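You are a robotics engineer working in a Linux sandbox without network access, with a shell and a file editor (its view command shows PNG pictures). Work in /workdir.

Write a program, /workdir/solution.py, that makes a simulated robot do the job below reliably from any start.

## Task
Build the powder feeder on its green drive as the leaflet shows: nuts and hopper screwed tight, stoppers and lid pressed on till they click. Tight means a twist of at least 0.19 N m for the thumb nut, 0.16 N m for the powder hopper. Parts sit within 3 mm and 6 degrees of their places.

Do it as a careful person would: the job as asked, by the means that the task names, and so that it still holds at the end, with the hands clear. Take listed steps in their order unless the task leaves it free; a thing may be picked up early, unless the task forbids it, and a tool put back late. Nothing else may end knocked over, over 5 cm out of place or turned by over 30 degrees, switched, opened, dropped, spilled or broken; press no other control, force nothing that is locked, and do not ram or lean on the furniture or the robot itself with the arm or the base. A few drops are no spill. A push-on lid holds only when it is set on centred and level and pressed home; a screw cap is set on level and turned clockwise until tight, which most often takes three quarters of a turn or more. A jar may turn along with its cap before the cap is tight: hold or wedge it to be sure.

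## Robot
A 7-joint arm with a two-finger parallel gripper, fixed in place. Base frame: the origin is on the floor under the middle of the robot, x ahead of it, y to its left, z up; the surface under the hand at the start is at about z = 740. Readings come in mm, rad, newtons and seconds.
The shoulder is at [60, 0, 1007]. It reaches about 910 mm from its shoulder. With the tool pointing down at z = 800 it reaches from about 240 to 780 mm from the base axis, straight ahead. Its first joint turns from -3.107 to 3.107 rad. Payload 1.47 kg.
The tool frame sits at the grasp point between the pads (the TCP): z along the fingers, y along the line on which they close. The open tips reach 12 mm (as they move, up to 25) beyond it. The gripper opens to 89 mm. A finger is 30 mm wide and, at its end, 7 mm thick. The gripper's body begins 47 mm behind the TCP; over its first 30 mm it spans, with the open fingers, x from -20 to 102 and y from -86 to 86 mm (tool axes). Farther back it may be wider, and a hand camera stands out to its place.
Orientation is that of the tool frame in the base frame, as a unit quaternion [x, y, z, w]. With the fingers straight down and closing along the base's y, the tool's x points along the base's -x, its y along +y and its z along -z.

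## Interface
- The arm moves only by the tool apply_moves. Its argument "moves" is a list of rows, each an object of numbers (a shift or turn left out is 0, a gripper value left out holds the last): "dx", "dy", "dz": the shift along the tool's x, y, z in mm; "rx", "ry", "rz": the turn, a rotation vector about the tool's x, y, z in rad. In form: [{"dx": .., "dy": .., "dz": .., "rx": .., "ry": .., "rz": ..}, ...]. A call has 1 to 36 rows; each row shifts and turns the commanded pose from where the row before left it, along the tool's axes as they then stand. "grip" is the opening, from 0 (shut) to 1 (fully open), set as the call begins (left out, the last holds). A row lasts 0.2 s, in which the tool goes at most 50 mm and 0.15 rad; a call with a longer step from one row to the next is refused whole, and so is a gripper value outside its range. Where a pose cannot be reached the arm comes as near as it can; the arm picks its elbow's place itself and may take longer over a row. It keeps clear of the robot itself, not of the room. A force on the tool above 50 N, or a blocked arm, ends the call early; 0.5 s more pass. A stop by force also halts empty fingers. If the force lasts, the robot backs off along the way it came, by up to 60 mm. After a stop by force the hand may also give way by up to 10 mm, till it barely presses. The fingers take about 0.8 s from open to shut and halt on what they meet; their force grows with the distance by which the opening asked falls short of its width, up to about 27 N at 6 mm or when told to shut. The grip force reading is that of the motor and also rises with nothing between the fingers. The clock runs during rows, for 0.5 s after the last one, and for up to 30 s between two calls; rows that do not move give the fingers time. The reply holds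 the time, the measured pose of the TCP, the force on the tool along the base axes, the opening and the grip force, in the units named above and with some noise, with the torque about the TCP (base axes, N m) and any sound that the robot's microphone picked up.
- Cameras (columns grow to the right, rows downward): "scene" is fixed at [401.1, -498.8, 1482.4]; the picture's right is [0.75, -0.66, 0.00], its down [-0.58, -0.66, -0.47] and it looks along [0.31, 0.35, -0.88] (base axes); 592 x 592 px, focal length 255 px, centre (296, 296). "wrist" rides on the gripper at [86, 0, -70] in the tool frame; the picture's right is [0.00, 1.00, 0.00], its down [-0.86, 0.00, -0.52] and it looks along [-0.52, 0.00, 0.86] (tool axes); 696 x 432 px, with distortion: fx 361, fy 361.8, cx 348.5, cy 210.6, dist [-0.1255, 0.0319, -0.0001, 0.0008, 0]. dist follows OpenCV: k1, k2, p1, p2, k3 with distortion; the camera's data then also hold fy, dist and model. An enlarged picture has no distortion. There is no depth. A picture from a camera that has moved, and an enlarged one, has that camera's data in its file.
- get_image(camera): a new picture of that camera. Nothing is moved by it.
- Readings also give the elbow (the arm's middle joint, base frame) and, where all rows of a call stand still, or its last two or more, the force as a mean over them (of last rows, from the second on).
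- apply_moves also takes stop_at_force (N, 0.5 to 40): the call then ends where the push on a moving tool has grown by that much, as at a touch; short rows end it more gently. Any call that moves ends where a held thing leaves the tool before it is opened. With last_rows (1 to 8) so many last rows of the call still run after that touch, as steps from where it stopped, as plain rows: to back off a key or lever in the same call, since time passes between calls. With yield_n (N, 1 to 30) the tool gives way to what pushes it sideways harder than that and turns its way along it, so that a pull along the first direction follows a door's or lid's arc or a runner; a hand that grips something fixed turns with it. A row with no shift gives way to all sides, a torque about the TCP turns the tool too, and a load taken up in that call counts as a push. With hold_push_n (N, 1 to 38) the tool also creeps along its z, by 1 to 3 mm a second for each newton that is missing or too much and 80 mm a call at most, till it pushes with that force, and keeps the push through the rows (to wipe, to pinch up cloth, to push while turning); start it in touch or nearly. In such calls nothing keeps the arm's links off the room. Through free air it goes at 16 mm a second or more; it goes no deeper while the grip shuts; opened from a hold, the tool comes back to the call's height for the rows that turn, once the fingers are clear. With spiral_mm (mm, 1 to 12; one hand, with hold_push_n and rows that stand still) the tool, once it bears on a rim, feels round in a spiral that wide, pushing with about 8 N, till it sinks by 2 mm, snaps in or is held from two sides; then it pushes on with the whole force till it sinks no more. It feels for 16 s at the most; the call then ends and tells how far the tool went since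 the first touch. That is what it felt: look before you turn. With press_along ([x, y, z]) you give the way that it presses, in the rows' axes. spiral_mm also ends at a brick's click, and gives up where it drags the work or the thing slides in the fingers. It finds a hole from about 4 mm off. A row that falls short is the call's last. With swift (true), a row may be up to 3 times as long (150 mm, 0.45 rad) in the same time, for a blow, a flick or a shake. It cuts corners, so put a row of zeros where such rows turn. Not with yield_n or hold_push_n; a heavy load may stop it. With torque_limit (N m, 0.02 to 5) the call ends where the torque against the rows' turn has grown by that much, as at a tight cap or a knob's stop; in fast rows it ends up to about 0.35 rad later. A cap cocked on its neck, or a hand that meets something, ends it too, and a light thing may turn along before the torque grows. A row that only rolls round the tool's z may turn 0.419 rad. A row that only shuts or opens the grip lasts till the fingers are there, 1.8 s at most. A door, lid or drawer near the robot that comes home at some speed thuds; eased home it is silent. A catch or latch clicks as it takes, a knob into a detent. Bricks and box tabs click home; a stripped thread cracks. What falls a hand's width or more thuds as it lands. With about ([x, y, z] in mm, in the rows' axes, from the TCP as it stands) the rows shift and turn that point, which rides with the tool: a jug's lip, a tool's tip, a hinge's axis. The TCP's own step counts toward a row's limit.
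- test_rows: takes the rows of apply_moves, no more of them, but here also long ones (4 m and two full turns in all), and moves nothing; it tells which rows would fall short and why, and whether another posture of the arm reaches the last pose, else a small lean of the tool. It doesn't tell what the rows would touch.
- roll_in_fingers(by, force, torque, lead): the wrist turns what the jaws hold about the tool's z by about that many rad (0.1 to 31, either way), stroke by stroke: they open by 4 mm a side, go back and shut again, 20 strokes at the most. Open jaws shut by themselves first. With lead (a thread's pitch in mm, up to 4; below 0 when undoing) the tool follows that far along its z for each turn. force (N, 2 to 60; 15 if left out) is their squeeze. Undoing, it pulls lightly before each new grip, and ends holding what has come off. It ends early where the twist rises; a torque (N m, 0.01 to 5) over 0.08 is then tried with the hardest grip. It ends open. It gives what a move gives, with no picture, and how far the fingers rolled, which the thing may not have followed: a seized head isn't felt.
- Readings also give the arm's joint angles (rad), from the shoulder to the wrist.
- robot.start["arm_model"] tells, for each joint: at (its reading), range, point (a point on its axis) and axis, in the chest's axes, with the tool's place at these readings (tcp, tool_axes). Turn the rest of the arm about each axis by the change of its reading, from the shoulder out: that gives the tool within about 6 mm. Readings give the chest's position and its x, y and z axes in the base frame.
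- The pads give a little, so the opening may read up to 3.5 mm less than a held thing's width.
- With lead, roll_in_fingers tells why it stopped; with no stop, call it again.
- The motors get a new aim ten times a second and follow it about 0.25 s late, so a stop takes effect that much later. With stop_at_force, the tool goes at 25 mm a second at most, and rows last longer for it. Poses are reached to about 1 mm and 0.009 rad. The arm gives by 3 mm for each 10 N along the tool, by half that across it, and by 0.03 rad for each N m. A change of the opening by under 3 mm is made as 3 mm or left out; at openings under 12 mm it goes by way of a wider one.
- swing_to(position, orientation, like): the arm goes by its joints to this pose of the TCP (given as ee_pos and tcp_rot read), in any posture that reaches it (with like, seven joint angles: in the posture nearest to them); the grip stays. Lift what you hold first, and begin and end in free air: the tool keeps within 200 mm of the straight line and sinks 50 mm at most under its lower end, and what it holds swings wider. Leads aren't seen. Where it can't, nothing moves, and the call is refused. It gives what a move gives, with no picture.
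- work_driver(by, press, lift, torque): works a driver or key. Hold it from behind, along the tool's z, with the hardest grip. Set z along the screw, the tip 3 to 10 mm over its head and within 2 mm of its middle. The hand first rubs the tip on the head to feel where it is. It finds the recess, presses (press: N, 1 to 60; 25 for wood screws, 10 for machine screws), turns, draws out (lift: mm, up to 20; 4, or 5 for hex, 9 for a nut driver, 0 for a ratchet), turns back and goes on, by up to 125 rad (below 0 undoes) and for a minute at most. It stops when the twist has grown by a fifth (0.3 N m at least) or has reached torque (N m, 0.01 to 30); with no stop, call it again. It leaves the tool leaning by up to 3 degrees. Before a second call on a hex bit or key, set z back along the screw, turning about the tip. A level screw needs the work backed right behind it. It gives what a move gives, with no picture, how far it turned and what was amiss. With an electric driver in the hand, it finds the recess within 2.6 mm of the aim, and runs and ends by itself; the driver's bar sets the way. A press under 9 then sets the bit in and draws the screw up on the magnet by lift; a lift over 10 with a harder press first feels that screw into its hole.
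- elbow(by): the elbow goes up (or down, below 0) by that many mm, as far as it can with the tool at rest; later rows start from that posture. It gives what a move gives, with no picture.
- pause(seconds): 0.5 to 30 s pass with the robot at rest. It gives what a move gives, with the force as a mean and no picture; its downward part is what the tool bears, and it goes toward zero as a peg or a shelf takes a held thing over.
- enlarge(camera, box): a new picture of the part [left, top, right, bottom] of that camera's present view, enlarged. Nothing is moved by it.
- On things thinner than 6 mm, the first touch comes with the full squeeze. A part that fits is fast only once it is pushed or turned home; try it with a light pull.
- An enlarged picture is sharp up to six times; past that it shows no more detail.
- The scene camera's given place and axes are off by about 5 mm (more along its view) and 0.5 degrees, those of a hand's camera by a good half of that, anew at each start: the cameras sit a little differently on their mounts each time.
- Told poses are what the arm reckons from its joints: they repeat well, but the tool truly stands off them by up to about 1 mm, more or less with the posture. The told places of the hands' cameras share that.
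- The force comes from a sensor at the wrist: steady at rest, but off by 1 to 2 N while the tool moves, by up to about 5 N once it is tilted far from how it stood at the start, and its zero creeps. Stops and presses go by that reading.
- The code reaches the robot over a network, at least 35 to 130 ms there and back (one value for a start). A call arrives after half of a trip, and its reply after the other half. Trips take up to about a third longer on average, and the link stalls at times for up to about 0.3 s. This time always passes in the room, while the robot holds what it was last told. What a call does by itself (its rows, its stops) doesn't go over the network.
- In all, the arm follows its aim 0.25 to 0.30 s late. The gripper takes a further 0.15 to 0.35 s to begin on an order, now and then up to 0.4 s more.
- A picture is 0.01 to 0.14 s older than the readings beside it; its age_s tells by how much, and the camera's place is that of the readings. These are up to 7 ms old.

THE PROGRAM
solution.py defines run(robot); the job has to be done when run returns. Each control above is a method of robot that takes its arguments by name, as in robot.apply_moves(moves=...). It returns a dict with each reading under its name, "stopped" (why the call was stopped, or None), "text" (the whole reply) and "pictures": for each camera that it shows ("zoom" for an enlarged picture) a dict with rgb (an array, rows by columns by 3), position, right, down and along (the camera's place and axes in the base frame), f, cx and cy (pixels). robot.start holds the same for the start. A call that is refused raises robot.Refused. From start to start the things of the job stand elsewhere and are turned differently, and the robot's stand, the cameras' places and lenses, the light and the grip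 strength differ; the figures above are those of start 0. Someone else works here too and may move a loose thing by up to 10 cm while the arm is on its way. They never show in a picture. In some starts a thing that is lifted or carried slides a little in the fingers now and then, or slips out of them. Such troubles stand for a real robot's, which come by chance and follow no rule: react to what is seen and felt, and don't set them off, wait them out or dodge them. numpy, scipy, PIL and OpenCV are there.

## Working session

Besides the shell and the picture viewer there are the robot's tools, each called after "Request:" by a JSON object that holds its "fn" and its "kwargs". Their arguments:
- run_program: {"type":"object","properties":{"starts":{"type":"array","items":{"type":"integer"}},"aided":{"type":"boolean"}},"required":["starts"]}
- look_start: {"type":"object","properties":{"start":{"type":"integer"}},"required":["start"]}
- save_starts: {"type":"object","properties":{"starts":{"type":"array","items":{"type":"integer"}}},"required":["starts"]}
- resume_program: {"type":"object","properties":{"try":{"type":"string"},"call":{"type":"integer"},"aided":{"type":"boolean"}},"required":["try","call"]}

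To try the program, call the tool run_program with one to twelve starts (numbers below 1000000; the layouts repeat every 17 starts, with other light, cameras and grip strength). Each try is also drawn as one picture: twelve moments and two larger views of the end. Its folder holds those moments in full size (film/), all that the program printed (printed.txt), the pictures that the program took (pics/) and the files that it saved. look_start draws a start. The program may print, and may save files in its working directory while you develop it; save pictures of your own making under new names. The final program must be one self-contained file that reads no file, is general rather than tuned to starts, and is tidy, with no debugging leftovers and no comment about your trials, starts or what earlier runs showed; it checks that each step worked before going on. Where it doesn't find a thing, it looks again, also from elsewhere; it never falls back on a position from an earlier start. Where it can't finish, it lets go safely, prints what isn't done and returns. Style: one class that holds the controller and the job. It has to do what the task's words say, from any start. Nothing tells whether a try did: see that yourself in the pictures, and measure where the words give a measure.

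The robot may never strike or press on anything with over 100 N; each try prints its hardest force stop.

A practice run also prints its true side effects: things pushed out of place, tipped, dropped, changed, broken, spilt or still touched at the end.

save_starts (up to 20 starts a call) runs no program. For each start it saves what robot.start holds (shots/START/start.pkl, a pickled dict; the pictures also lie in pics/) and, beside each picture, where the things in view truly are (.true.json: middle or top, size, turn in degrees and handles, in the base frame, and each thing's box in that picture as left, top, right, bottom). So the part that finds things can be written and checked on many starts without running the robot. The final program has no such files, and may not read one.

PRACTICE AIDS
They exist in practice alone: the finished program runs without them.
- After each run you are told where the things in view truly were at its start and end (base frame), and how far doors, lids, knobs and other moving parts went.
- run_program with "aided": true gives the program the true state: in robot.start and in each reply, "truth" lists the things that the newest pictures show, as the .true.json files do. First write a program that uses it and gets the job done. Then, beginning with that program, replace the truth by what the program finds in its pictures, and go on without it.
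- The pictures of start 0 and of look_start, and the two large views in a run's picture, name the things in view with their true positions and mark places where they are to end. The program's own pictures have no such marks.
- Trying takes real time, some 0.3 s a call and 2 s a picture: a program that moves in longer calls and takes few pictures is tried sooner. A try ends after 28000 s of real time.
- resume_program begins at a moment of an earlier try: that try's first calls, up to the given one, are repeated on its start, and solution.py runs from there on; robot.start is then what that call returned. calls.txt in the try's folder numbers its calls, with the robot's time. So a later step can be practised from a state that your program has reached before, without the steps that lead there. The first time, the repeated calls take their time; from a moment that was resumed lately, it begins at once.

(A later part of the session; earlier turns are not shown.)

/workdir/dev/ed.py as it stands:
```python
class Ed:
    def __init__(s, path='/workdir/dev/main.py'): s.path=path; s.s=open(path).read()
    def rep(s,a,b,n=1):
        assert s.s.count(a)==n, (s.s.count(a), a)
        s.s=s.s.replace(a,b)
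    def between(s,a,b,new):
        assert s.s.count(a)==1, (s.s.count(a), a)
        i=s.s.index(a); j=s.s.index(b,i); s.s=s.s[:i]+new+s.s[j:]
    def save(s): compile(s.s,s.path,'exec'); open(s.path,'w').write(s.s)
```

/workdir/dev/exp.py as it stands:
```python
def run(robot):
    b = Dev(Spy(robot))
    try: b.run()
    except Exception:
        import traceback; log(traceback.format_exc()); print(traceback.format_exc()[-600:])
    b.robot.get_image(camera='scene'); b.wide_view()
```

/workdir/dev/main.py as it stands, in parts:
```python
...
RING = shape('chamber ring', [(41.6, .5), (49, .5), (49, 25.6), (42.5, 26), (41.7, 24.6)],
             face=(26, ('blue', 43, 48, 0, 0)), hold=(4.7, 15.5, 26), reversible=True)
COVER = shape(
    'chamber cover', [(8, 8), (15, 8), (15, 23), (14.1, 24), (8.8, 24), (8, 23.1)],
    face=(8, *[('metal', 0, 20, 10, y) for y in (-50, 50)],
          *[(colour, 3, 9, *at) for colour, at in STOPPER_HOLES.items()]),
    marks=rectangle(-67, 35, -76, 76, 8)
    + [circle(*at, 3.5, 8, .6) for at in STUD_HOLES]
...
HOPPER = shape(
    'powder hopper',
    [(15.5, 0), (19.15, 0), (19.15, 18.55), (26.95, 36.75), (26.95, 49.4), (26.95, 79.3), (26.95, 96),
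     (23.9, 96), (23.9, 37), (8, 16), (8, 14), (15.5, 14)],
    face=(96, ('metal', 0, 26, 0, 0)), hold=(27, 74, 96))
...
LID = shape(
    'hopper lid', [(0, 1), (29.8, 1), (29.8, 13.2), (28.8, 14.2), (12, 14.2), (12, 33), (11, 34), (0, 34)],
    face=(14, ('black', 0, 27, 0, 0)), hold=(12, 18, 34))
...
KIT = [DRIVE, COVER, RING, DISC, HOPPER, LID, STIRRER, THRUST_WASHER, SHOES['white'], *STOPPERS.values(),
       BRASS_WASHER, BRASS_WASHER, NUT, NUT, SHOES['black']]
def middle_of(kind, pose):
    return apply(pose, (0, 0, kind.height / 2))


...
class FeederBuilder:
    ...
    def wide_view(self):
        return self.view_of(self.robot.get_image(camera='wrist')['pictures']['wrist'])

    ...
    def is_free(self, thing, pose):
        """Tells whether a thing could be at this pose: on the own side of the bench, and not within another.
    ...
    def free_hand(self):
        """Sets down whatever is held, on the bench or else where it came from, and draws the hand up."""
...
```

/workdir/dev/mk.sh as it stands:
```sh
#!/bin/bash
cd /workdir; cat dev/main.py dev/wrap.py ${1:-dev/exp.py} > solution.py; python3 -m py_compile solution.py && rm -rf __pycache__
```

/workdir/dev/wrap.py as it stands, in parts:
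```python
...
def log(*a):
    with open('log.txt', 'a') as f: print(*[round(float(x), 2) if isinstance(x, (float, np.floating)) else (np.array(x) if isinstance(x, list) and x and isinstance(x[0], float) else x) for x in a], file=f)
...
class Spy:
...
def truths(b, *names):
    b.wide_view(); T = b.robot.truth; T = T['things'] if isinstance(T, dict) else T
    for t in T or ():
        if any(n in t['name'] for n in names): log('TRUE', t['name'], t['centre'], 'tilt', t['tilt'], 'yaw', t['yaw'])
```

```bash
cd /workdir && cat > /tmp/e.py <<'E'
from ed import Ed
e=Ed()
e.rep("""                    misses = sum(np.linalg.norm((middle_of(kind, pose) - miss)[:2]) < 5 + kind.size / 4
                                 for miss in thing.misses)
                    found.append((score * 0.5 ** misses, pose))
        for score, pose in sorted(found, key=lambda sighting: -sighting[0]):
            if score > 0.12 and self.is_free(thing, pose):
""","""                    middle = middle_of(kind, pose)[:2]
                    misses = sum(np.linalg.norm(middle - miss[:2]) < 5 + kind.size / 4 for miss in thing.misses)
                    near = thing.upset and np.exp(-(np.linalg.norm(middle - thing.last[:2]) / 120) ** 2)
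                    found.append((score * 0.5 ** misses * (1 + near), pose))
        for score, pose in sorted(found, key=lambda sighting: -sighting[0]):
            if score > 0.12 and self.is_free(thing, pose):
""")
e.rep("""        for thing in loose:
            thing.pose = None
""","""        for thing in loose:
            if thing.pose is not None and not thing.misses:
                thing.last = middle_of(thing.kind, thing.pose)
            thing.pose = None
""")
e.rep("Record(kind=kind, pose=None, fitted=False, upset=False, misses=[], failed=[])","Record(kind=kind, pose=None, last=np.zeros(3), fitted=False, upset=False, misses=[], failed=[])")
e.save()
E
dev/py /tmp/e.py; cat > dev/exp_drop.py <<'E'
class Drop(Dev):
    def screw(self, thing, seat, lead, needed=0.0):
        if thing.kind is HOPPER: super().screw(thing, seat, lead, needed)
    def press_home(self, thing, seat):
        if thing.kind is LID: super().press_home(thing, seat)
    def note(self, *w):
        super().note(*w)
        if w[0] == 'MISHAP':
            self.count += 1
            if self.count > 6: raise RuntimeError('too many')
    def fit(self, kind, seat, entry, rest=0.0):
        self.count = 0; t0 = self.state['time']; thing = next(t for t in self.things if t.kind is kind and not t.fitted)
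        try:
            super().fit(kind, seat, entry, rest); log('RESULT ok', kind.name, self.count, self.state['time'] - t0)
        except RuntimeError as e:
            log('RESULT FAILED', kind.name, self.count, e); truths(self, kind.name.split()[-1])
            self.free_hand(); thing.fitted = True
            if kind in (RING, COVER, HOPPER): raise
        return thing
def run(robot):
    b = Drop(Spy(robot)); rng = np.random.default_rng(int(np.asarray(robot.start['pictures']['wrist']['rgb']).sum()))
    b.drops = {}
    for k in KIT[1:]:
        if WHICH is None or k.name in WHICH: b.drops.setdefault(k.name, []).append(round(float(rng.uniform(0, 1.1)), 2))
    log('DROPS', b.drops)
    try: b.run()
    except Exception:
        import traceback; log(traceback.format_exc()); print(traceback.format_exc()[-600:])
    b.robot.get_image(camera='scene'); b.wide_view()
WHICH = None
E
sed -i 's/if kind in (RING, COVER, HOPPER): raise/if any(kind is k for k in (RING, COVER, HOPPER)): raise/' dev/exp_drop.py; dev/mk.sh dev/exp_drop.py; cat dev/lg
```

```text
#!/bin/bash
# compact view of the newest (or given) run's log
d=${1:-$(ls -d /workdir/runs/* | tail -1)}; [ -d "$d" ] || d=$(ls -d /workdir/runs/$1* | head -1)
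sed -e "s/{'moves': /{/; s/ mean force: \[[^]]*\]//; s/ q3\/7 [-0-9. ]*/ /; s/  */ /g; s/ t [0-9.]* / /" $d/log.txt | grep -v '^ pic'
```

Request:
{"fn": "run_program", "kwargs": {"starts": [141,142,143,144], "aided": true}}

```text
start 141: the program ran to its end; ended at 3368 s after 1389 calls; force stops 2, the hardest at 74 N; side effects: none; picture: runs/027_start141/film.png
truly, at the start (base frame, mm): white thrust washer middle [712.0, 85.0, 771.0], turned 90.0 degrees; metering disc middle [751.0, -379.0, 748.0], turned 65.0 degrees; chamber ring middle [705.0, -218.0, 753.0], turned 116.0 degrees; chamber cover middle [531.0, -225.0, 752.0], turned -123.0 degrees; brass washer middle [660.0, 80.0, 771.0], turned 90.0 degrees; brass washer middle [660.0, 130.0, 771.0], turned 90.0 degrees; spreader shoe middle [608.0, 80.0, 760.0], turned 90.0 degrees; suction shoe middle [608.0, 130.0, 760.0], turned 90.0 degrees; stirrer middle [785.0, 120.0, 795.0], turned 90.0 degrees; thumb nut middle [668.0, 168.0, 770.0], turned 83.0 degrees; thumb nut middle [679.0, 216.0, 770.0], turned 93.0 degrees; gas stopper middle [608.0, 180.0, 768.0], turned 90.0 degrees; outlet stopper middle [608.0, 230.0, 768.0], turned 90.0 degrees; powder hopper middle [634.0, -417.0, 788.0], turned -109.0 degrees; hopper lid middle [764.0, 249.0, 757.0], turned 79.0 degrees
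truly, at the end (base frame, mm): metering disc middle [650.0, -80.0, 796.0], turned -40.0 degrees; chamber ring middle [650.0, -80.0, 793.0], turned 77.0 degrees; chamber cover middle [650.0, -80.0, 818.0], turned -90.0 degrees; brass washer middle [650.0, -19.0, 816.0], turned 34.0 degrees; brass washer middle [651.0, -141.0, 816.0], turned -57.0 degrees; spreader shoe middle [624.0, -64.0, 812.0], turned -170.0 degrees; suction shoe middle [612.0, 35.0, 749.0], turned 55.0 degrees; stirrer middle [785.0, 120.0, 795.0], turned 90.0 degrees; thumb nut middle [650.0, -141.0, 832.0], turned 126.0 degrees; thumb nut middle [664.0, 43.0, 748.0], turned -106.0 degrees; gas stopper middle [488.0, -37.0, 747.0], turned -48.0 degrees; outlet stopper middle [634.0, 46.0, 747.0], turned -101.0 degrees; powder hopper middle [634.0, -417.0, 788.0], turned -109.0 degrees; hopper lid middle [764.0, 249.0, 757.0], turned 79.0 degrees
n: the chamber cover slipped out of the fingers.
Looking again: the brass washer slipped out of the fingers.
Looking again: the brass washer slipped out of the fingers.
Looking again: the brass washer is not where it was seen.
Looking again: the thumb nut slipped out of the fingers.
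Looking again: there is no way to take the thumb nut.
Looking again: there is no way to take the thumb nut.
Looking again: there is no way to take the thumb nut.
Looking again: there is no way to take the thumb nut.
Looking again: there is no way to take the thumb nut.
Looking again: there is no way to take the thumb nut.
Looking again: the thumb nut slipped out of the fingers.
Looking again: the black shoe slipped out of the fingers.
Looking again: there is no way to take the black shoe.
Looking again: there is no way to take the black shoe.
Looking again: there is no way to take the black shoe.
Looking again: there is no way to take the black shoe.
Looking again: there is no way to take the black shoe.
Looking again: there is no way to take the black shoe.
Looking again: the white shoe slipped out of the fingers.
Looking again: the white shoe does not sit in the fingers as it should.
Looking again: the red stopper slipped out of the fingers.
Looking again: there is no way to take the red stopper.
Looking again: there is no way to take the red stopper.
Looking again: there is no way to take the red stopper.
Looking again: there is no way to take the red stopper.
Looking again: there is no way to take the red stopper.
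Looking again: there is no way to take the red stopper.
Looking again: the blue stopper slipped out of the fingers.
Looking again: the hand cannot bring the blue stopper to its place with this grip.
Looking again: the blue stopper does not show in its place.
Looking again: the fingers met something on their way round the blue stopper.
Looking again: the fingers met something on their way round the blue stopper.
Looking again: the fingers met something on their way round the blue stopper.
Looking again: the blue stopper does not show in its place.
Looking again: the fingers missed the powder hopper.
Looking again: the fingers missed the powder hopper.
Looking again: the fingers missed the powder hopper.
Looking again: the fingers missed the powder hopper.
Looking again: the fingers missed the powder hopper.
Looking again: the fingers missed the powder hopper.
Looking again: the fingers missed the powder hopper.
Stopped: too many. Not done: hopper, stirrer and lid.

start 142: the program ran to its end; ended at 3493 s after 1612 calls; force stops 1, the hardest at 55 N; side effects: none; picture: runs/027_start142/film.png
truly, at the start (base frame, mm): white thrust washer middle [712.0, 85.0, 771.0], turned 90.0 degrees; metering disc middle [814.0, -389.0, 748.0], turned 126.0 degrees; chamber ring middle [753.0, -201.0, 753.0], turned 90.0 degrees; chamber cover middle [629.0, -287.0, 752.0], turned -94.0 degrees; brass washer middle [660.0, 80.0, 771.0], turned 90.0 degrees; brass washer middle [660.0, 130.0, 771.0], turned 90.0 degrees; spreader shoe middle [608.0, 80.0, 760.0], turned 90.0 degrees; suction shoe middle [608.0, 130.0, 760.0], turned 90.0 degrees; stirrer middle [785.0, 120.0, 795.0], turned 90.0 degrees; thumb nut middle [674.0, 175.0, 770.0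], turned 81.0 degrees; thumb nut middle [696.0, 226.0, 770.0], turned 103.0 degrees; gas stopper middle [608.0, 180.0, 768.0], turned 90.0 degrees; outlet stopper middle [608.0, 230.0, 768.0], turned 90.0 degrees; powder hopper middle [664.0, -437.0, 788.0], turned -119.0 degrees; hopper lid middle [793.0, 220.0, 757.0], turned 95.0 degrees
truly, at the end (base frame, mm): metering disc middle [650.0, -80.0, 796.0], turned 143.0 degrees; chamber cover middle [649.0, -81.0, 818.0], turned -90.0 degrees; brass washer middle [662.0, 48.0, 742.0], turned -143.0 degrees; brass washer middle [650.0, -19.0, 816.0], turned 27.0 degrees; spreader shoe middle [632.0, 33.0, 749.0], turned 102.0 degrees; suction shoe middle [440.0, 242.0, 749.0], turned 73.0 degrees; stirrer middle [785.0, 120.0, 795.0], turned 90.0 degrees; thumb nut middle [650.0, -141.0, 832.0], turned 57.0 degrees; thumb nut middle [650.0, -19.0, 832.0], turned 72.0 degrees; gas stopper middle [489.0, 85.0, 754.0], turned 151.0 degrees; outlet stopper middle [608.0, 230.0, 768.0], turned 89.0 degrees; powder hopper middle [664.0, -437.0, 788.0], turned -119.0 degrees; hopper lid middle [793.0, 220.0, 757.0], turned 95.0 degrees; feeder leaflet middle [958.0, -16.0, 873.0], turned -92.0 degrees
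in: the thumb nut slipped out of the fingers.
Looking again: the thumb nut is not where it was seen.
Looking again: the black shoe slipped out of the fingers.
Looking again: the hand cannot bring the black shoe to its place with this grip.
Looking again: the way was blocked.
Looking again: the way was blocked.
Looking again: there is no way to take the black shoe.
Looking again: the black shoe is not where it was seen.
Looking again: there is no way to take the black shoe.
Looking again: the white shoe does not sit in the fingers as it should.
Looking again: the white shoe does not sit in the fingers as it should.
Looking again: the white shoe does not sit in the fingers as it should.
Looking again: the white shoe does not sit in the fingers as it should.
Looking again: the fingers met something on their way round the white shoe.
Looking again: the white shoe slipped out of the fingers.
Looking again: the white shoe is not where it was seen.
Looking again: the fingers met something on their way round the red stopper.
Looking again: the red stopper does not sit in the fingers as it should.
Looking again: the fingers met something on their way round the red stopper.
Looking again: the red stopper does not sit in the fingers as it should.
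Looking again: the fingers met something on their way round the red stopper.
Looking again: the fingers met something on their way round the red stopper.
Looking again: the fingers missed the red stopper.
Looking again: the blue stopper does not sit in the fingers as it should.
Looking again: the blue stopper does not sit in the fingers as it should.
Looking again: the blue stopper does not sit in the fingers as it should.
Looking again: the fingers met something on their way round the blue stopper.
Looking again: the blue stopper does not sit in the fingers as it should.
Looking again: the blue stopper slipped out of the fingers.
Looking again: the blue stopper is not where it was seen.
Looking again: the powder hopper is not where it was seen.
Looking again: the fingers met something on their way round the powder hopper.
Looking again: the powder hopper is not where it was seen.
Looking again: the fingers met something on their way round the powder hopper.
Looking again: the fingers met something on their way round the powder hopper.
Looking again: the powder hopper is not where it was seen.
Looking again: the fingers met something on their way round the powder hopper.
Stopped: too many. Not done: hopper, stirrer and lid.

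start 143: the program ran to its end; ended at 1054 s after 438 calls; force stops 0; side effects: none; picture: runs/027_start143/film.png
truly, at the start (base frame, mm): white thrust washer middle [712.0, 85.0, 771.0], turned 90.0 degrees; metering disc middle [780.0, -373.0, 748.0], turned 108.0 degrees; chamber ring middle [740.0, -231.0, 753.0], turned 86.0 degrees; chamber cover middle [590.0, -286.0, 752.0], turned -105.0 degrees; brass washer middle [660.0, 80.0, 771.0], turned 90.0 degrees; brass washer middle [660.0, 130.0, 771.0], turned 90.0 degrees; spreader shoe middle [608.0, 80.0, 760.0], turned 90.0 degrees; suction shoe middle [608.0, 130.0, 760.0], turned 90.0 degrees; stirrer middle [785.0, 120.0, 795.0], turned 90.0 degrees; thumb nut middle [649.0, 170.0, 770.0], turned 80.0 degrees; thumb nut middle [694.0, 234.0, 770.0], turned 97.0 degrees; gas stopper middle [608.0, 180.0, 768.0], turned 90.0 degrees; outlet stopper middle [608.0, 230.0, 768.0], turned 90.0 degrees; powder hopper middle [621.0, -439.0, 788.0], turned -97.0 degrees; hopper lid middle [783.0, 260.0, 757.0], turned 83.0 degrees
truly, at the end (base frame, mm): chamber ring middle [650.0, -79.0, 793.0], turned 66.0 degrees; chamber cover middle [650.0, -80.0, 818.0], turned -90.0 degrees; spreader shoe middle [608.0, 80.0, 760.0], turned 90.0 degrees; suction shoe middle [608.0, 130.0, 760.0], turned 115.0 degrees; stirrer middle [785.0, 120.0, 795.0], turned 90.0 degrees; thumb nut middle [532.0, 169.0, 748.0], turned -71.0 degrees; thumb nut middle [694.0, 234.0, 770.0], turned 97.0 degrees; gas stopper middle [608.0, 180.0, 768.0], turned 90.0 degrees; outlet stopper middle [608.0, 230.0, 768.0], turned 90.0 degrees; powder hopper middle [621.0, -439.0, 788.0], turned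 -97.0 degrees; hopper lid middle [783.0, 260.0, 757.0], turned 83.0 degrees
Looking again: the white thrust washer slipped out of the fingers.
Looking again: the metering disc slipped out of the fingers.
Looking again: the chamber ring slipped out of the fingers.
Looking again: the chamber cover slipped out of the fingers.
Looking again: the brass washer slipped out of the fingers.
Looking again: the brass washer slipped out of the fingers.
Looking again: the brass washer is not where it was seen.
Looking again: the thumb nut slipped out of the fingers.
Looking again: the thumb nut is not where it was seen.
ave(f'pick{self.robot.n}'); log('PICK', thing.kind.name); return super().pick(thing, goals)
                                                                           ~~~~~~~~~~~~^^^^^^^^^^^^^^
  File "solution.py", line 1245, in pick
    self.note('grasp', grasp.pose[:3, 3], heading_of(grasp.pose[:3, 0]), 180 - tilt_of(grasp.pose), grasp.lift, goals.index(goal))
                                                                                                                ~~~~~~~~~~~^^^^^^
ValueError: The truth value of an array with more than one element is ambiguous. Use a.any() or a.all()

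start 144: the program ran to its end; ended at 2094 s after 904 calls; force stops 6, the hardest at 55 N; side effects: none; picture: runs/027_start144/film.png
truly, at the start (base frame, mm): white thrust washer middle [712.0, 85.0, 771.0], turned 90.0 degrees; metering disc middle [774.0, -405.0, 748.0], turned 104.0 degrees; chamber ring middle [774.0, -226.0, 753.0], turned 89.0 degrees; chamber cover middle [624.0, -283.0, 752.0], turned -117.0 degrees; brass washer middle [660.0, 80.0, 771.0], turned 90.0 degrees; brass washer middle [660.0, 130.0, 771.0], turned 90.0 degrees; spreader shoe middle [608.0, 80.0, 760.0], turned 90.0 degrees; suction shoe middle [608.0, 130.0, 760.0], turned 90.0 degrees; stirrer middle [785.0, 120.0, 795.0], turned 90.0 degrees; thumb nut middle [701.0, 157.0, 770.0], turned 90.0 degrees; thumb nut middle [660.0, 230.0, 770.0], turned 110.0 degrees; gas stopper middle [608.0, 180.0, 768.0], turned 90.0 degrees; outlet stopper middle [608.0, 230.0, 768.0], turned 90.0 degrees; powder hopper middle [630.0, -431.0, 788.0], turned -93.0 degrees; hopper lid middle [831.0, 248.0, 757.0], turned 97.0 degrees
truly, at the end (base frame, mm): chamber cover middle [650.0, -80.0, 818.0], turned -90.0 degrees; brass washer middle [650.0, -18.0, 816.0], turned 94.0 degrees; brass washer middle [651.0, -141.0, 816.0], turned -69.0 degrees; spreader shoe middle [624.0, -64.0, 812.0], turned 74.0 degrees; suction shoe middle [627.0, 10.0, 757.0], turned -63.0 degrees; stirrer middle [785.0, 120.0, 795.0], turned 90.0 degrees; thumb nut middle [815.0, -93.0, 748.0], turned 95.0 degrees; thumb nut middle [650.0, -141.0, 832.0], turned 80.0 degrees; gas stopper middle [615.0, 39.0, 747.0], turned 16.0 degrees; powder hopper middle [630.0, -431.0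, 788.0], turned -93.0 degrees; hopper lid middle [831.0, 248.0, 757.0], turned 97.0 degrees; feeder leaflet middle [956.0, -20.0, 873.0], turned -92.0 degrees
Looking again: the white thrust washer slipped out of the fingers.
Looking again: the metering disc slipped out of the fingers.
Looking again: the chamber ring slipped out of the fingers.
Looking again: the fingers met something on their way round the chamber ring.
Looking again: the chamber ring slipped out of the fingers.
Looking again: the chamber cover slipped out of the fingers.
Looking again: the brass washer slipped out of the fingers.
Looking again: the brass washer slipped out of the fingers.
Looking again: the brass washer is not where it was seen.
Looking again: the thumb nut slipped out of the fingers.
Looking again: the thumb nut slipped out of the fingers.
Looking again: the thumb nut is not where it was seen.
Looking again: the thumb nut is not where it was seen.
Looking again: the thumb nut is not where it was seen.
Looking again: the thumb nut is not where it was seen.
Looking again: the thumb nut is not where it was seen.
Looking again: the black shoe slipped out of the fingers.
Looking again: the way was blocked.
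Looking again: the way was blocked.
Looking again: the way was blocked.
Looking again: the way was blocked.
Looking again: the way was blocked.
Looking again: the way was blocked.
Looking again: the white shoe slipped out of the fingers.
Looking again: the red stopper slipped out of the fingers.
Looking again: the way was blocked.
Looking again: the way was blocked.
Looking again: the way was blocked.
Looking again: the way was blocked.
Looking again: the way was blocked.
Looking again: the way was blocked.
Looking again: the blue stopper slipped out of the fingers.
ave(f'pick{self.robot.n}'); log('PICK', thing.kind.name); return super().pick(thing, goals)
                                                                           ~~~~~~~~~~~~^^^^^^^^^^^^^^
  File "solution.py", line 1245, in pick
    self.note('grasp', grasp.pose[:3, 3], heading_of(grasp.pose[:3, 0]), 180 - tilt_of(grasp.pose), grasp.lift, goals.index(goal))
                                                                                                                ~~~~~~~~~~~^^^^^^
ValueError: The truth value of an array with more than one element is ambiguous. Use a.any() or a.all()
```

```bash
cd /workdir; for s in 141 142 143 144; do echo == $s; grep -E "^(RESULT|FORCED|TRUE)" runs/027_start$s/log.txt | cut -c1-120; done
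```

```text
== 141
FORCED DROP white thrust washer 0.88 [649.9 -79.2 882.1]
TRUE white thrust washer [649. -78. 801.] tilt 47 yaw 39.0
TRUE brass washer [660.  80. 771.] tilt 0 yaw 90.0
TRUE brass washer [660. 130. 771.] tilt 0 yaw 90.0
RESULT ok white thrust washer 1 162.2
FORCED DROP metering disc 1.1 [648.7 -80.3 896.4]
TRUE metering disc [ 641. -105.  802.] tilt 24 yaw 34.0
RESULT ok metering disc 1 103.7
FORCED DROP chamber ring 0.71 [ 644.9 -153.2  888.3]
TRUE metering disc [650. -80. 796.] tilt 0 yaw -40.0
TRUE chamber ring [ 650. -113.  802.] tilt 11 yaw 111.0
RESULT ok chamber ring 3 231.0
FORCED DROP chamber cover 0.08 [ 544.7 -233.2  881.1]
TRUE chamber cover [ 553. -220.  772.] tilt 16 yaw -116.0
RESULT ok chamber cover 2 171.3
FORCED DROP brass washer 0.15 [659.9 129.9 880.7]
TRUE brass washer [659.  80. 771.] tilt 0 yaw 86.0
TRUE brass washer [629.  77. 764.] tilt 180 yaw 179.0
FORCED DROP brass washer 0.28 [628.8  76.3 876.4]
TRUE brass washer [659.  80. 771.] tilt 0 yaw 86.0
TRUE brass washer [475. -40. 742.] tilt 0 yaw -58.0
RESULT ok brass washer 2 215.7
RESULT ok brass washer 1 80.2
FORCED DROP thumb nut 0.58 [662.8  81.7 888. ]
TRUE thumb nut [668. 168. 770.] tilt 0 yaw 83.0
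TRUE thumb nut [664.  43. 748.] tilt 180 yaw -106.0
RESULT FAILED thumb nut 7 too many
TRUE thumb nut [668. 168. 770.] tilt 0 yaw 83.0
TRUE thumb nut [664.  43. 748.] tilt 180 yaw -106.0
FORCED DROP thumb nut 0.62 [657.6 -24.3 889.6]
TRUE thumb nut [654. -53. 822.] tilt 0 yaw 75.0
TRUE thumb nut [664.  43. 748.] tilt 180 yaw -106.0
TRUE knurled nut [ 664. -511.  766.] tilt 0 yaw 90.0
RESULT ok thumb nut 1 104.0
FORCED DROP black shoe 0.56 [617.   17.1 884.1]
TRUE spreader shoe [607.  80. 760.] tilt 0 yaw 97.0
TRUE suction shoe [605.  36. 749.] tilt 90 yaw -98.0
RESULT FAILED black shoe 7 too many
TRUE spreader shoe [607.  80. 760.] tilt 0 yaw 97.0
TRUE suction shoe [605.  36. 749.] tilt 90 yaw -98.0
FORCED DROP white shoe 0.72 [620.8 -26.8 883.5]
TRUE spreader shoe [626. -95. 822.] tilt 83 yaw -160.0
TRUE suction shoe [605.  36. 749.] tilt 90 yaw -98.0
RESULT ok white shoe 2 232.2
FORCED DROP red stopper 0.5 [611.5  46.3 886.2]
TRUE gas stopper [608. 180. 768.] tilt 0 yaw 90.0
TRUE outlet stopper [634.  46. 747.] tilt 90 yaw -101.0
RESULT FAILED red stopper 7 too many
TRUE outlet stopper [634.  46. 747.] tilt 90 yaw -101.0
FORCED DROP blue stopper 0.02 [607.8 180.  871.8]
TRUE gas stopper [607. 155. 769.] tilt 90 yaw 12.0
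TRUE outlet stopper [634.  46. 747.] tilt 90 yaw -101.0
RESULT FAILED blue stopper 7 too many
TRUE gas stopper [488. -37. 747.] tilt 90 yaw -48.0
RESULT FAILED powder hopper 7 too many
TRUE powder hopper [ 634. -417.  788.] tilt 0 yaw -109.0
TRUE hopper lid [764. 249. 757.] tilt 0 yaw 79.0
== 142
FORCED DROP white thrust washer 0.37 [699.5  52.6 881.2]
TRUE white thrust washer [689.  19. 742.] tilt 180 yaw -107.0
TRUE brass washer [660.  80. 771.] tilt 0 yaw 90.0
TRUE brass washer [660. 130. 771.] tilt 0 yaw 90.0
RESULT ok white thrust washer 3 289.3
FORCED DROP metering disc 0.91 [644.2 -78.1 898.1]
TRUE metering disc [650. -80. 796.] tilt 0 yaw 143.0
RESULT FAILED metering disc 7 too many
TRUE metering disc [650. -80. 796.] tilt 0 yaw 143.0
FORCED DROP chamber ring 0.17 [ 724.3 -236.2  872.3]
TRUE metering disc [650. -80. 796.] tilt 0 yaw 143.0
TRUE chamber ring [ 790. -213.  753.] tilt 0 yaw 170.0
RESULT ok chamber ring 1 119.7
FORCED DROP chamber cover 0.69 [ 659.5 -149.2  882.2]
TRUE chamber cover [531. -92. 752.] tilt 0 yaw -82.0
RESULT ok chamber cover 2 279.1
FORCED DROP brass washer 0.42 [656.6  47.2 881.1]
TRUE white thrust washer [650. -80. 786.] tilt 180 yaw -177.0
TRUE brass washer [660.  48. 742.] tilt 0 yaw -146.0
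TRUE brass washer [660. 130. 771.] tilt 0 yaw 90.0
FORCED DROP brass washer 0.23 [659.8 128.9 880.6]
TRUE white thrust washer [650. -80. 786.] tilt 180 yaw -177.0
TRUE brass washer [660.  48. 742.] tilt 0 yaw -146.0
TRUE brass washer [658. 100. 764.] tilt 0 yaw 116.0
RESULT ok brass washer 2 235.3
RESULT FAILED brass washer 7 too many
TRUE white thrust washer [650. -80. 786.] tilt 180 yaw -177.0
TRUE brass washer [660.  48. 742.] tilt 0 yaw -146.0
TRUE brass washer [650. -19. 816.] tilt 0 yaw 27.0
FORCED DROP thumb nut 1.03 [649.7 -18.  886.7]
TRUE thumb nut [674. 175. 770.] tilt 0 yaw 81.0
TRUE thumb nut [650. -19. 832.] tilt 0 yaw 79.0
RESULT ok thumb nut 1 40.7
FORCED DROP thumb nut 0.61 [660.3  -0.9 886.9]
TRUE thumb nut [659. -16. 849.] tilt 0 yaw 66.0
TRUE thumb nut [650. -19. 832.] tilt 0 yaw 79.0
RESULT ok thumb nut 2 179.6
FORCED DROP black shoe 0.16 [607.1 130.  912.9]
TRUE spreader shoe [607.  80. 760.] tilt 0 yaw 91.0
TRUE suction shoe [712. 167. 771.] tilt 90 yaw 66.0
RESULT FAILED black shoe 7 too many
TRUE spreader shoe [607.  80. 760.] tilt 0 yaw 91.0
TRUE suction shoe [440. 242. 749.] tilt 90 yaw 73.0
FORCED DROP white shoe 0.92 [613.8   9.8 913.4]
TRUE spreader shoe [632.  33. 749.] tilt 90 yaw 102.0
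TRUE suction shoe [440. 242. 749.] tilt 90 yaw 73.0
RESULT FAILED white shoe 7 too many
TRUE spreader shoe [632.  33. 749.] tilt 90 yaw 102.0
TRUE suction shoe [440. 242. 749.] tilt 90 yaw 73.0
RESULT FAILED red stopper 7 too many
TRUE gas stopper [608. 180. 768.] tilt 0 yaw 90.0
TRUE outlet stopper [608. 230. 768.] tilt 5 yaw 89.0
FORCED DROP blue stopper 0.77 [605.2 179.4 861.3]
TRUE gas stopper [489.  85. 754.] tilt 180 yaw 151.0
TRUE outlet stopper [608. 230. 768.] tilt 5 yaw 89.0
RESULT FAILED blue stopper 7 too many
TRUE gas stopper [489.  85. 754.] tilt 180 yaw 151.0
RESULT FAILED powder hopper 7 too many
TRUE powder hopper [ 664. -437.  788.] tilt 0 yaw -119.0
TRUE hopper lid [793. 220. 757.] tilt 0 yaw 95.0
== 143
FORCED DROP white thrust washer 0.72 [661.3 -46.9 880.4]
TRUE white thrust washer [684. -34. 782.] tilt 0 yaw 57.0
TRUE brass washer [660.  80. 771.] tilt 0 yaw 90.0
TRUE brass washer [660. 130. 771.] tilt 0 yaw 90.0
RESULT ok white thrust washer 1 176.4
FORCED DROP metering disc 0.13 [ 772.2 -368.5  897.9]
TRUE metering disc [ 771. -348.  748.] tilt 0 yaw 115.0
RESULT ok metering disc 1 118.7
FORCED DROP chamber ring 0.89 [ 628.8 -119.5  886.5]
TRUE metering disc [650. -80. 796.] tilt 0 yaw 126.0
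TRUE chamber ring [662. -79. 801.] tilt 10 yaw 84.0
RESULT ok chamber ring 1 102.2
FORCED DROP chamber cover 0.12 [ 604.4 -290.1  895.1]
TRUE chamber cover [ 600. -271.  752.] tilt 0 yaw -104.0
RESULT ok chamber cover 1 136.6
FORCED DROP brass washer 0.67 [652.8  13.9 881. ]
TRUE white thrust washer [650. -80. 786.] tilt 0 yaw 67.0
TRUE brass washer [659.   4. 754.] tilt 90 yaw 173.0
TRUE brass washer [660. 130. 771.] tilt 0 yaw 90.0
FORCED DROP brass washer 0.76 [651.   11.6 882.7]
TRUE white thrust washer [650. -80. 786.] tilt 0 yaw 67.0
TRUE brass washer [659.   4. 754.] tilt 90 yaw 173.0
TRUE brass washer [767.  20. 742.] tilt 0 yaw 20.0
RESULT ok brass washer 2 229.7
RESULT ok brass washer 1 79.0
FORCED DROP thumb nut 0.04 [648.  170.2 888.1]
TRUE thumb nut [532. 169. 748.] tilt 180 yaw -71.0
TRUE thumb nut [694. 234. 770.] tilt 0 yaw 97.0
== 144
FORCED DROP white thrust washer 0.59 [675.2 -13.1 880.8]
TRUE white thrust washer [666.  -5. 782.] tilt 0 yaw -4.0
TRUE brass washer [660.  80. 771.] tilt 0 yaw 90.0
TRUE brass washer [660. 130. 771.] tilt 0 yaw 90.0
RESULT ok white thrust washer 1 166.7
FORCED DROP metering disc 0.58 [ 701.7 -222.7  897. ]
TRUE metering disc [ 695. -233.  765.] tilt 15 yaw 127.0
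RESULT ok metering disc 1 109.3
RESULT ok chamber ring 3 254.5
FORCED DROP chamber cover 0.97 [666.  -79.2 882. ]
TRUE chamber cover [650. -80. 818.] tilt 0 yaw -90.0
RESULT ok chamber cover 1 42.1
FORCED DROP brass washer 0.08 [660.5 130.1 881.2]
TRUE white thrust washer [650. -79. 786.] tilt 0 yaw -24.0
TRUE brass washer [660.  80. 771.] tilt 0 yaw 90.0
TRUE brass washer [658. 103. 764.] tilt 0 yaw 52.0
FORCED DROP brass washer 0.63 [653.6  33.3 877.7]
TRUE white thrust washer [650. -79. 786.] tilt 0 yaw -24.0
TRUE brass washer [660.  80. 771.] tilt 0 yaw 90.0
TRUE brass washer [641.  27. 745.] tilt 158 yaw -140.0
RESULT ok brass washer 2 200.1
RESULT ok brass washer 1 83.7
FORCED DROP thumb nut 0.25 [700.6 157.3 888.2]
TRUE thumb nut [700. 137. 773.] tilt 50 yaw 56.0
TRUE thumb nut [660. 230. 770.] tilt 0 yaw 110.0
FORCED DROP thumb nut 0.85 [666.5   0.4 886.5]
TRUE thumb nut [815. -93. 748.] tilt 180 yaw 95.0
TRUE thumb nut [660. 230. 770.] tilt 0 yaw 110.0
RESULT FAILED thumb nut 7 too many
TRUE thumb nut [815. -93. 748.] tilt 180 yaw 95.0
TRUE thumb nut [660. 230. 770.] tilt 0 yaw 110.0
TRUE knurled nut [ 664. -511.  766.] tilt 0 yaw 90.0
RESULT ok thumb nut 0 30.0
FORCED DROP black shoe 0.25 [610.2  92.6 883.7]
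TRUE spreader shoe [608.  80. 760.] tilt 0 yaw 90.0
TRUE suction shoe [627.  10. 757.] tilt 180 yaw -63.0
RESULT FAILED black shoe 7 too many
TRUE spreader shoe [608.  80. 760.] tilt 0 yaw 90.0
TRUE suction shoe [627.  10. 757.] tilt 180 yaw -63.0
FORCED DROP white shoe 1.09 [624.2 -62.7 883.2]
TRUE spreader shoe [624. -64. 812.] tilt 0 yaw 74.0
TRUE suction shoe [627.  10. 757.] tilt 180 yaw -63.0
RESULT ok white shoe 1 38.6
FORCED DROP red stopper 0.08 [607.8 229.9 886.2]
TRUE gas stopper [608. 180. 768.] tilt 0 yaw 90.0
TRUE outlet stopper [613. 327. 747.] tilt 90 yaw 2.0
RESULT FAILED red stopper 7 too many
TRUE gas stopper [608. 180. 768.] tilt 0 yaw 90.0
TRUE outlet stopper [613. 327. 747.] tilt 90 yaw 2.0
FORCED DROP blue stopper 0.53 [610.5  79.5 872.6]
TRUE gas stopper [615.  39. 747.] tilt 90 yaw 16.0
```

```bash
cd /workdir && cat > dev/sum <<'E'
#!/bin/bash
# dev/sum RUN_startS [from-pattern] : notes only
dev/lg $1 | grep -E "^(RESULT|FORCED|MISHAP|PICK|inspect|grasp|first|second|height|blocked|short|SLID|in hand|     true| true|STATE locate|LOCATE| \(cpu)|stops so far.*stopped|passed its limit|blocked" | cut -c1-${W:-150}
E
chmod +x dev/sum; dev/sum 027_start141 | awk '/PICK thumb nut/{f=1} f' | grep -v "^ true" | head -190
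```

```text
PICK thumb nut
first thumb nut [679.39 215.83 763.48] 0.91
second thumb nut [679.62 216.14 763.09] [679.31 215.91 762.68] 0.0 0.8 0.21
grasp [679.31 215.91 796.68] 19.23 0.0 0.0 0
in hand thumb nut [ 0.46 0.12 -0.27] [-0.11 -0.1 -0. ] 0.9
FORCED DROP thumb nut 0.58 [662.8 81.7 888. ]
MISHAP the thumb nut slipped out of the fingers
LOCATE v0459 upset ['thumb nut']
STATE locate459 after call 459
 (cpu likeliest 9.48 )
 (cpu best_grasp 7.25 )
 (cpu best_grasp 7.37 )
PICK thumb nut
inspect thumb nut [664.29 43.31 748.8 ] 178.99 111.64 0.56
MISHAP there is no way to take the thumb nut
LOCATE v0479 upset ['thumb nut']
STATE locate479 after call 479
 (cpu likeliest 8.91 )
 (cpu best_grasp 6.32 )
 (cpu best_grasp 6.17 )
PICK thumb nut
inspect thumb nut [664.34 43.31 748.52] 178.87 92.9 0.54
MISHAP there is no way to take the thumb nut
LOCATE v0500 upset ['thumb nut']
STATE locate500 after call 500
 (cpu likeliest 7.45 )
 (cpu best_grasp 6.01 )
PICK thumb nut
inspect thumb nut [664.52 43.37 749.38] 178.93 63.74 0.56
MISHAP there is no way to take the thumb nut
LOCATE v0520 upset ['thumb nut']
STATE locate520 after call 520
 (cpu likeliest 8.22 )
 (cpu best_grasp 6.2 )
 (cpu best_grasp 6.04 )
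PICK thumb nut
inspect thumb nut [664.32 43.17 748.71] 179.18 89.98 0.54
MISHAP there is no way to take the thumb nut
LOCATE v0541 upset ['thumb nut']
STATE locate541 after call 541
 (cpu likeliest 9.93 )
 (cpu best_grasp 7.21 )
 (cpu best_grasp 7.19 )
PICK thumb nut
inspect thumb nut [664.45 43.29 748.88] 178.84 64.24 0.56
MISHAP there is no way to take the thumb nut
LOCATE v0562 upset ['thumb nut']
STATE locate562 after call 562
 (cpu likeliest 8.66 )
 (cpu best_grasp 6.9 )
 (cpu best_grasp 7.03 )
PICK thumb nut
inspect thumb nut [664.44 43.22 748.81] 178.69 59.85 0.56
MISHAP there is no way to take the thumb nut
RESULT FAILED thumb nut 7 too many
PICK thumb nut
first thumb nut [668.75 168.02 763.52] 0.86
second thumb nut [668.93 168.23 763.08] [668.69 168.08 762.79] 0.0 0.81 0.16
grasp [668.69 168.08 796.79] 15.45 0.0 0.0 0
in hand thumb nut [0.5 0.09 0.86] [-0.44 -0.16 -0. ] 0.93
FORCED DROP thumb nut 0.62 [657.6 -24.3 889.6]
MISHAP the thumb nut slipped out of the fingers
LOCATE v0600 upset ['thumb nut']
STATE locate600 after call 600
 (cpu likeliest 9.35 )
PICK thumb nut
inspect thumb nut [654.49 -52.77 822.76] 0.17 -158.78 0.63
first thumb nut [654.01 -52.59 810.78] 0.6
second thumb nut [654.67 -53.21 814.82] [654.35 -52.56 813.8 ] 0.01 0.73 0.23
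grasp [654.35 -52.56 847.8 ] -65.04 0.0 0.0 0
in hand thumb nut [ 0.63 0.12 -1.3 ] [-0.36 -0.08 -0. ] 0.76
in hand thumb nut [-0.09 -0.01 0.11] [0.12 0.03 0. ] 0.82
short by -0.94 [ 0.06 -0.31 -0.94]
height thumb nut [ 0.32 -0.28 6.77] [ 0. -0.2 6.34] 0.76
RESULT ok thumb nut 1 104.0
first chamber cover [666.69 -80.02 806.23] 0.81
second chamber cover [666.24 -79.97 806.24] [666.66 -80.02 806.76] 0.02 0.73 0.12
PICK black shoe
first black shoe [608.03 130.01 742.76] 0.93
second black shoe [607.87 130.14 742.82] [608.02 130.09 742.96] 0.0 0.7 0.12
grasp [608.02 130.09 791.42] 13.36 0.0 0.0 0
in hand black shoe [-0.07 0.02 -0.09] [-0.13 -0.21 -0. ] 0.5
FORCED DROP black shoe 0.56 [617. 17.1 884.1]
MISHAP the black shoe slipped out of the fingers
LOCATE v0656 upset ['black shoe']
STATE locate656 after call 656
 (cpu likeliest 8.3 )
PICK black shoe
inspect black shoe [605. 35.8 749.63] 90.15 171.95 0.64
MISHAP there is no way to take the black shoe
LOCATE v0677 upset ['black shoe']
STATE locate677 after call 677
 (cpu likeliest 8.46 )
PICK black shoe
inspect black shoe [604.99 35.83 749.64] 90.51 171.72 0.56
MISHAP there is no way to take the black shoe
LOCATE v0697 upset ['black shoe']
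STATE locate697 after call 697
 (cpu likeliest 8.26 )
PICK black shoe
inspect black shoe [605.02 35.8 749.43] 90.42 172.0 0.6
MISHAP there is no way to take the black shoe
LOCATE v0717 upset ['black shoe']
STATE locate717 after call 717
 (cpu likeliest 8.37 )
PICK black shoe
inspect black shoe [604.96 35.82 749.63] 90.25 171.96 0.59
MISHAP there is no way to take the black shoe
LOCATE v0738 upset ['black shoe']
STATE locate738 after call 738
 (cpu likeliest 8.83 )
PICK black shoe
inspect black shoe [604.91 35.95 749.52] 90.2 172.01 0.63
MISHAP there is no way to take the black shoe
LOCATE v0759 upset ['black shoe']
STATE locate759 after call 759
 (cpu likeliest 10.01 )
PICK black shoe
inspect black shoe [605.01 35.84 749.17] 89.97 171.92 0.72
MISHAP there is no way to take the black shoe
RESULT FAILED black shoe 7 too many
PICK white shoe
first white shoe [607.77 79.32 743.02] 0.88
second white shoe [607.8 79.41 743.34] [607.79 79.37 743.31] 0.0 0.72 0.07
grasp [607.79 79.37 791.77] 8.25 0.0 0.0 0
in hand white shoe [-0.25 0.25 0.99] [ 1.19 -0.01 -0. ] 0.62
FORCED DROP white shoe 0.72 [620.8 -26.8 883.5]
MISHAP the white shoe slipped out of the fingers
inspect white shoe [627.6 -61.87 803.31] 6.69 -91.17 0.25
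LOCATE v0805 upset ['white shoe']
STATE locate805 after call 805
 (cpu likeliest 9.79 )
 (cpu best_grasp 31.08 )
PICK white shoe
inspect white shoe [626.46 -95.34 822.3 ] 83.03 -70.24 0.56
 (cpu best_grasp 10.58 )
grasp [ 633.66 -115.35 844.55] -70.29 48.0 4.5 0
in hand white shoe [ 7.68 -0.83 -7.4 ] [ 1.53 -0.66 1.07] 0.23
MISHAP the white shoe does not sit in the fingers as it should
LOCATE v0831 upset ['white shoe']
STATE locate831 after call 831
 (cpu likeliest 9.44 )
 (cpu best_grasp 9.02 )
PICK white shoe
inspect white shoe [625.96 -94.12 822.19] 82.83 -68.86 0.69
 (cpu best_grasp 8.43 )
grasp [ 633.68 -113.94 845.97] 110.89 48.0 6.0 0
in hand white shoe [-0.53 0.28 0.26] [ 0.09 -0.46 -0.06] 0.58
in hand white shoe [ 0.06 -0.02 0.58] [ 0.14 3.51 -0.1 ] 0.64
SLID
short by -0.96 [0.57 0.46 8.05]
height white shoe [ 0.36 -1.07 0.09] [ 0.45 -0.11 0.49] 0.62
RESULT ok white shoe 2 232.2
PICK red stopper
first red stopper [608.38 230.02 755.25] 0.89
second red stopper [608.35 230.24 754.57] [608.28 230.09 754.46] 0.0 0.65 0.19
grasp [608.28 230.09 794.9 ] 22.77 0.0 0.0 0
in hand red stopper [-0.15 0.11 0.29] [-0.21 -0.29 -0. ] 0.62
FORCED DROP red stopper 0.5 [611.5 46.3 886.2]
MISHAP the red stopper slipped out of the fingers
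LOCATE v0880 upset ['red stopper']
STATE locate880 after call 880
 (cpu likeliest 7.29 )
PICK red stopper
inspect red stopper [634.5 45.8 747.34] 90.99 168.97 0.48
MISHAP there is no way to take the red stopper
LOCATE v0901 upset ['red stopper']
STATE locate901 after call 901
 (cpu likeliest 6.46 )
PICK red stopper
inspect red stopper [634.56 45.81 747.22] 90.74 168.78 0.44
MISHAP there is no way to take the red stopper
LOCATE v0922 upset ['red stopper']
STATE locate922 after call 922
 (cpu likeliest 6.28 )
PICK red stopper
inspect red stopper [634.54 45.81 747.82] 91.04 168.83 0.45
MISHAP there is no way to take the red stopper
LOCATE v0943 upset ['red stopper']
STATE locate943 after call 943
PICK red stopper
inspect red stopper [634.64 45.62 747.79] 90.41 168.79 0.44
MISHAP there is no way to take the red stopper
LOCATE v0964 upset ['red stopper']
STATE locate964 after call 964
 (cpu likeliest 6.1 )
PICK red stopper
inspect red stopper [634.56 45.86 747.45] 91.01 168.71 0.46
MISHAP there is no way to take the red stopper
LOCATE v0984 upset ['red stopper']
```

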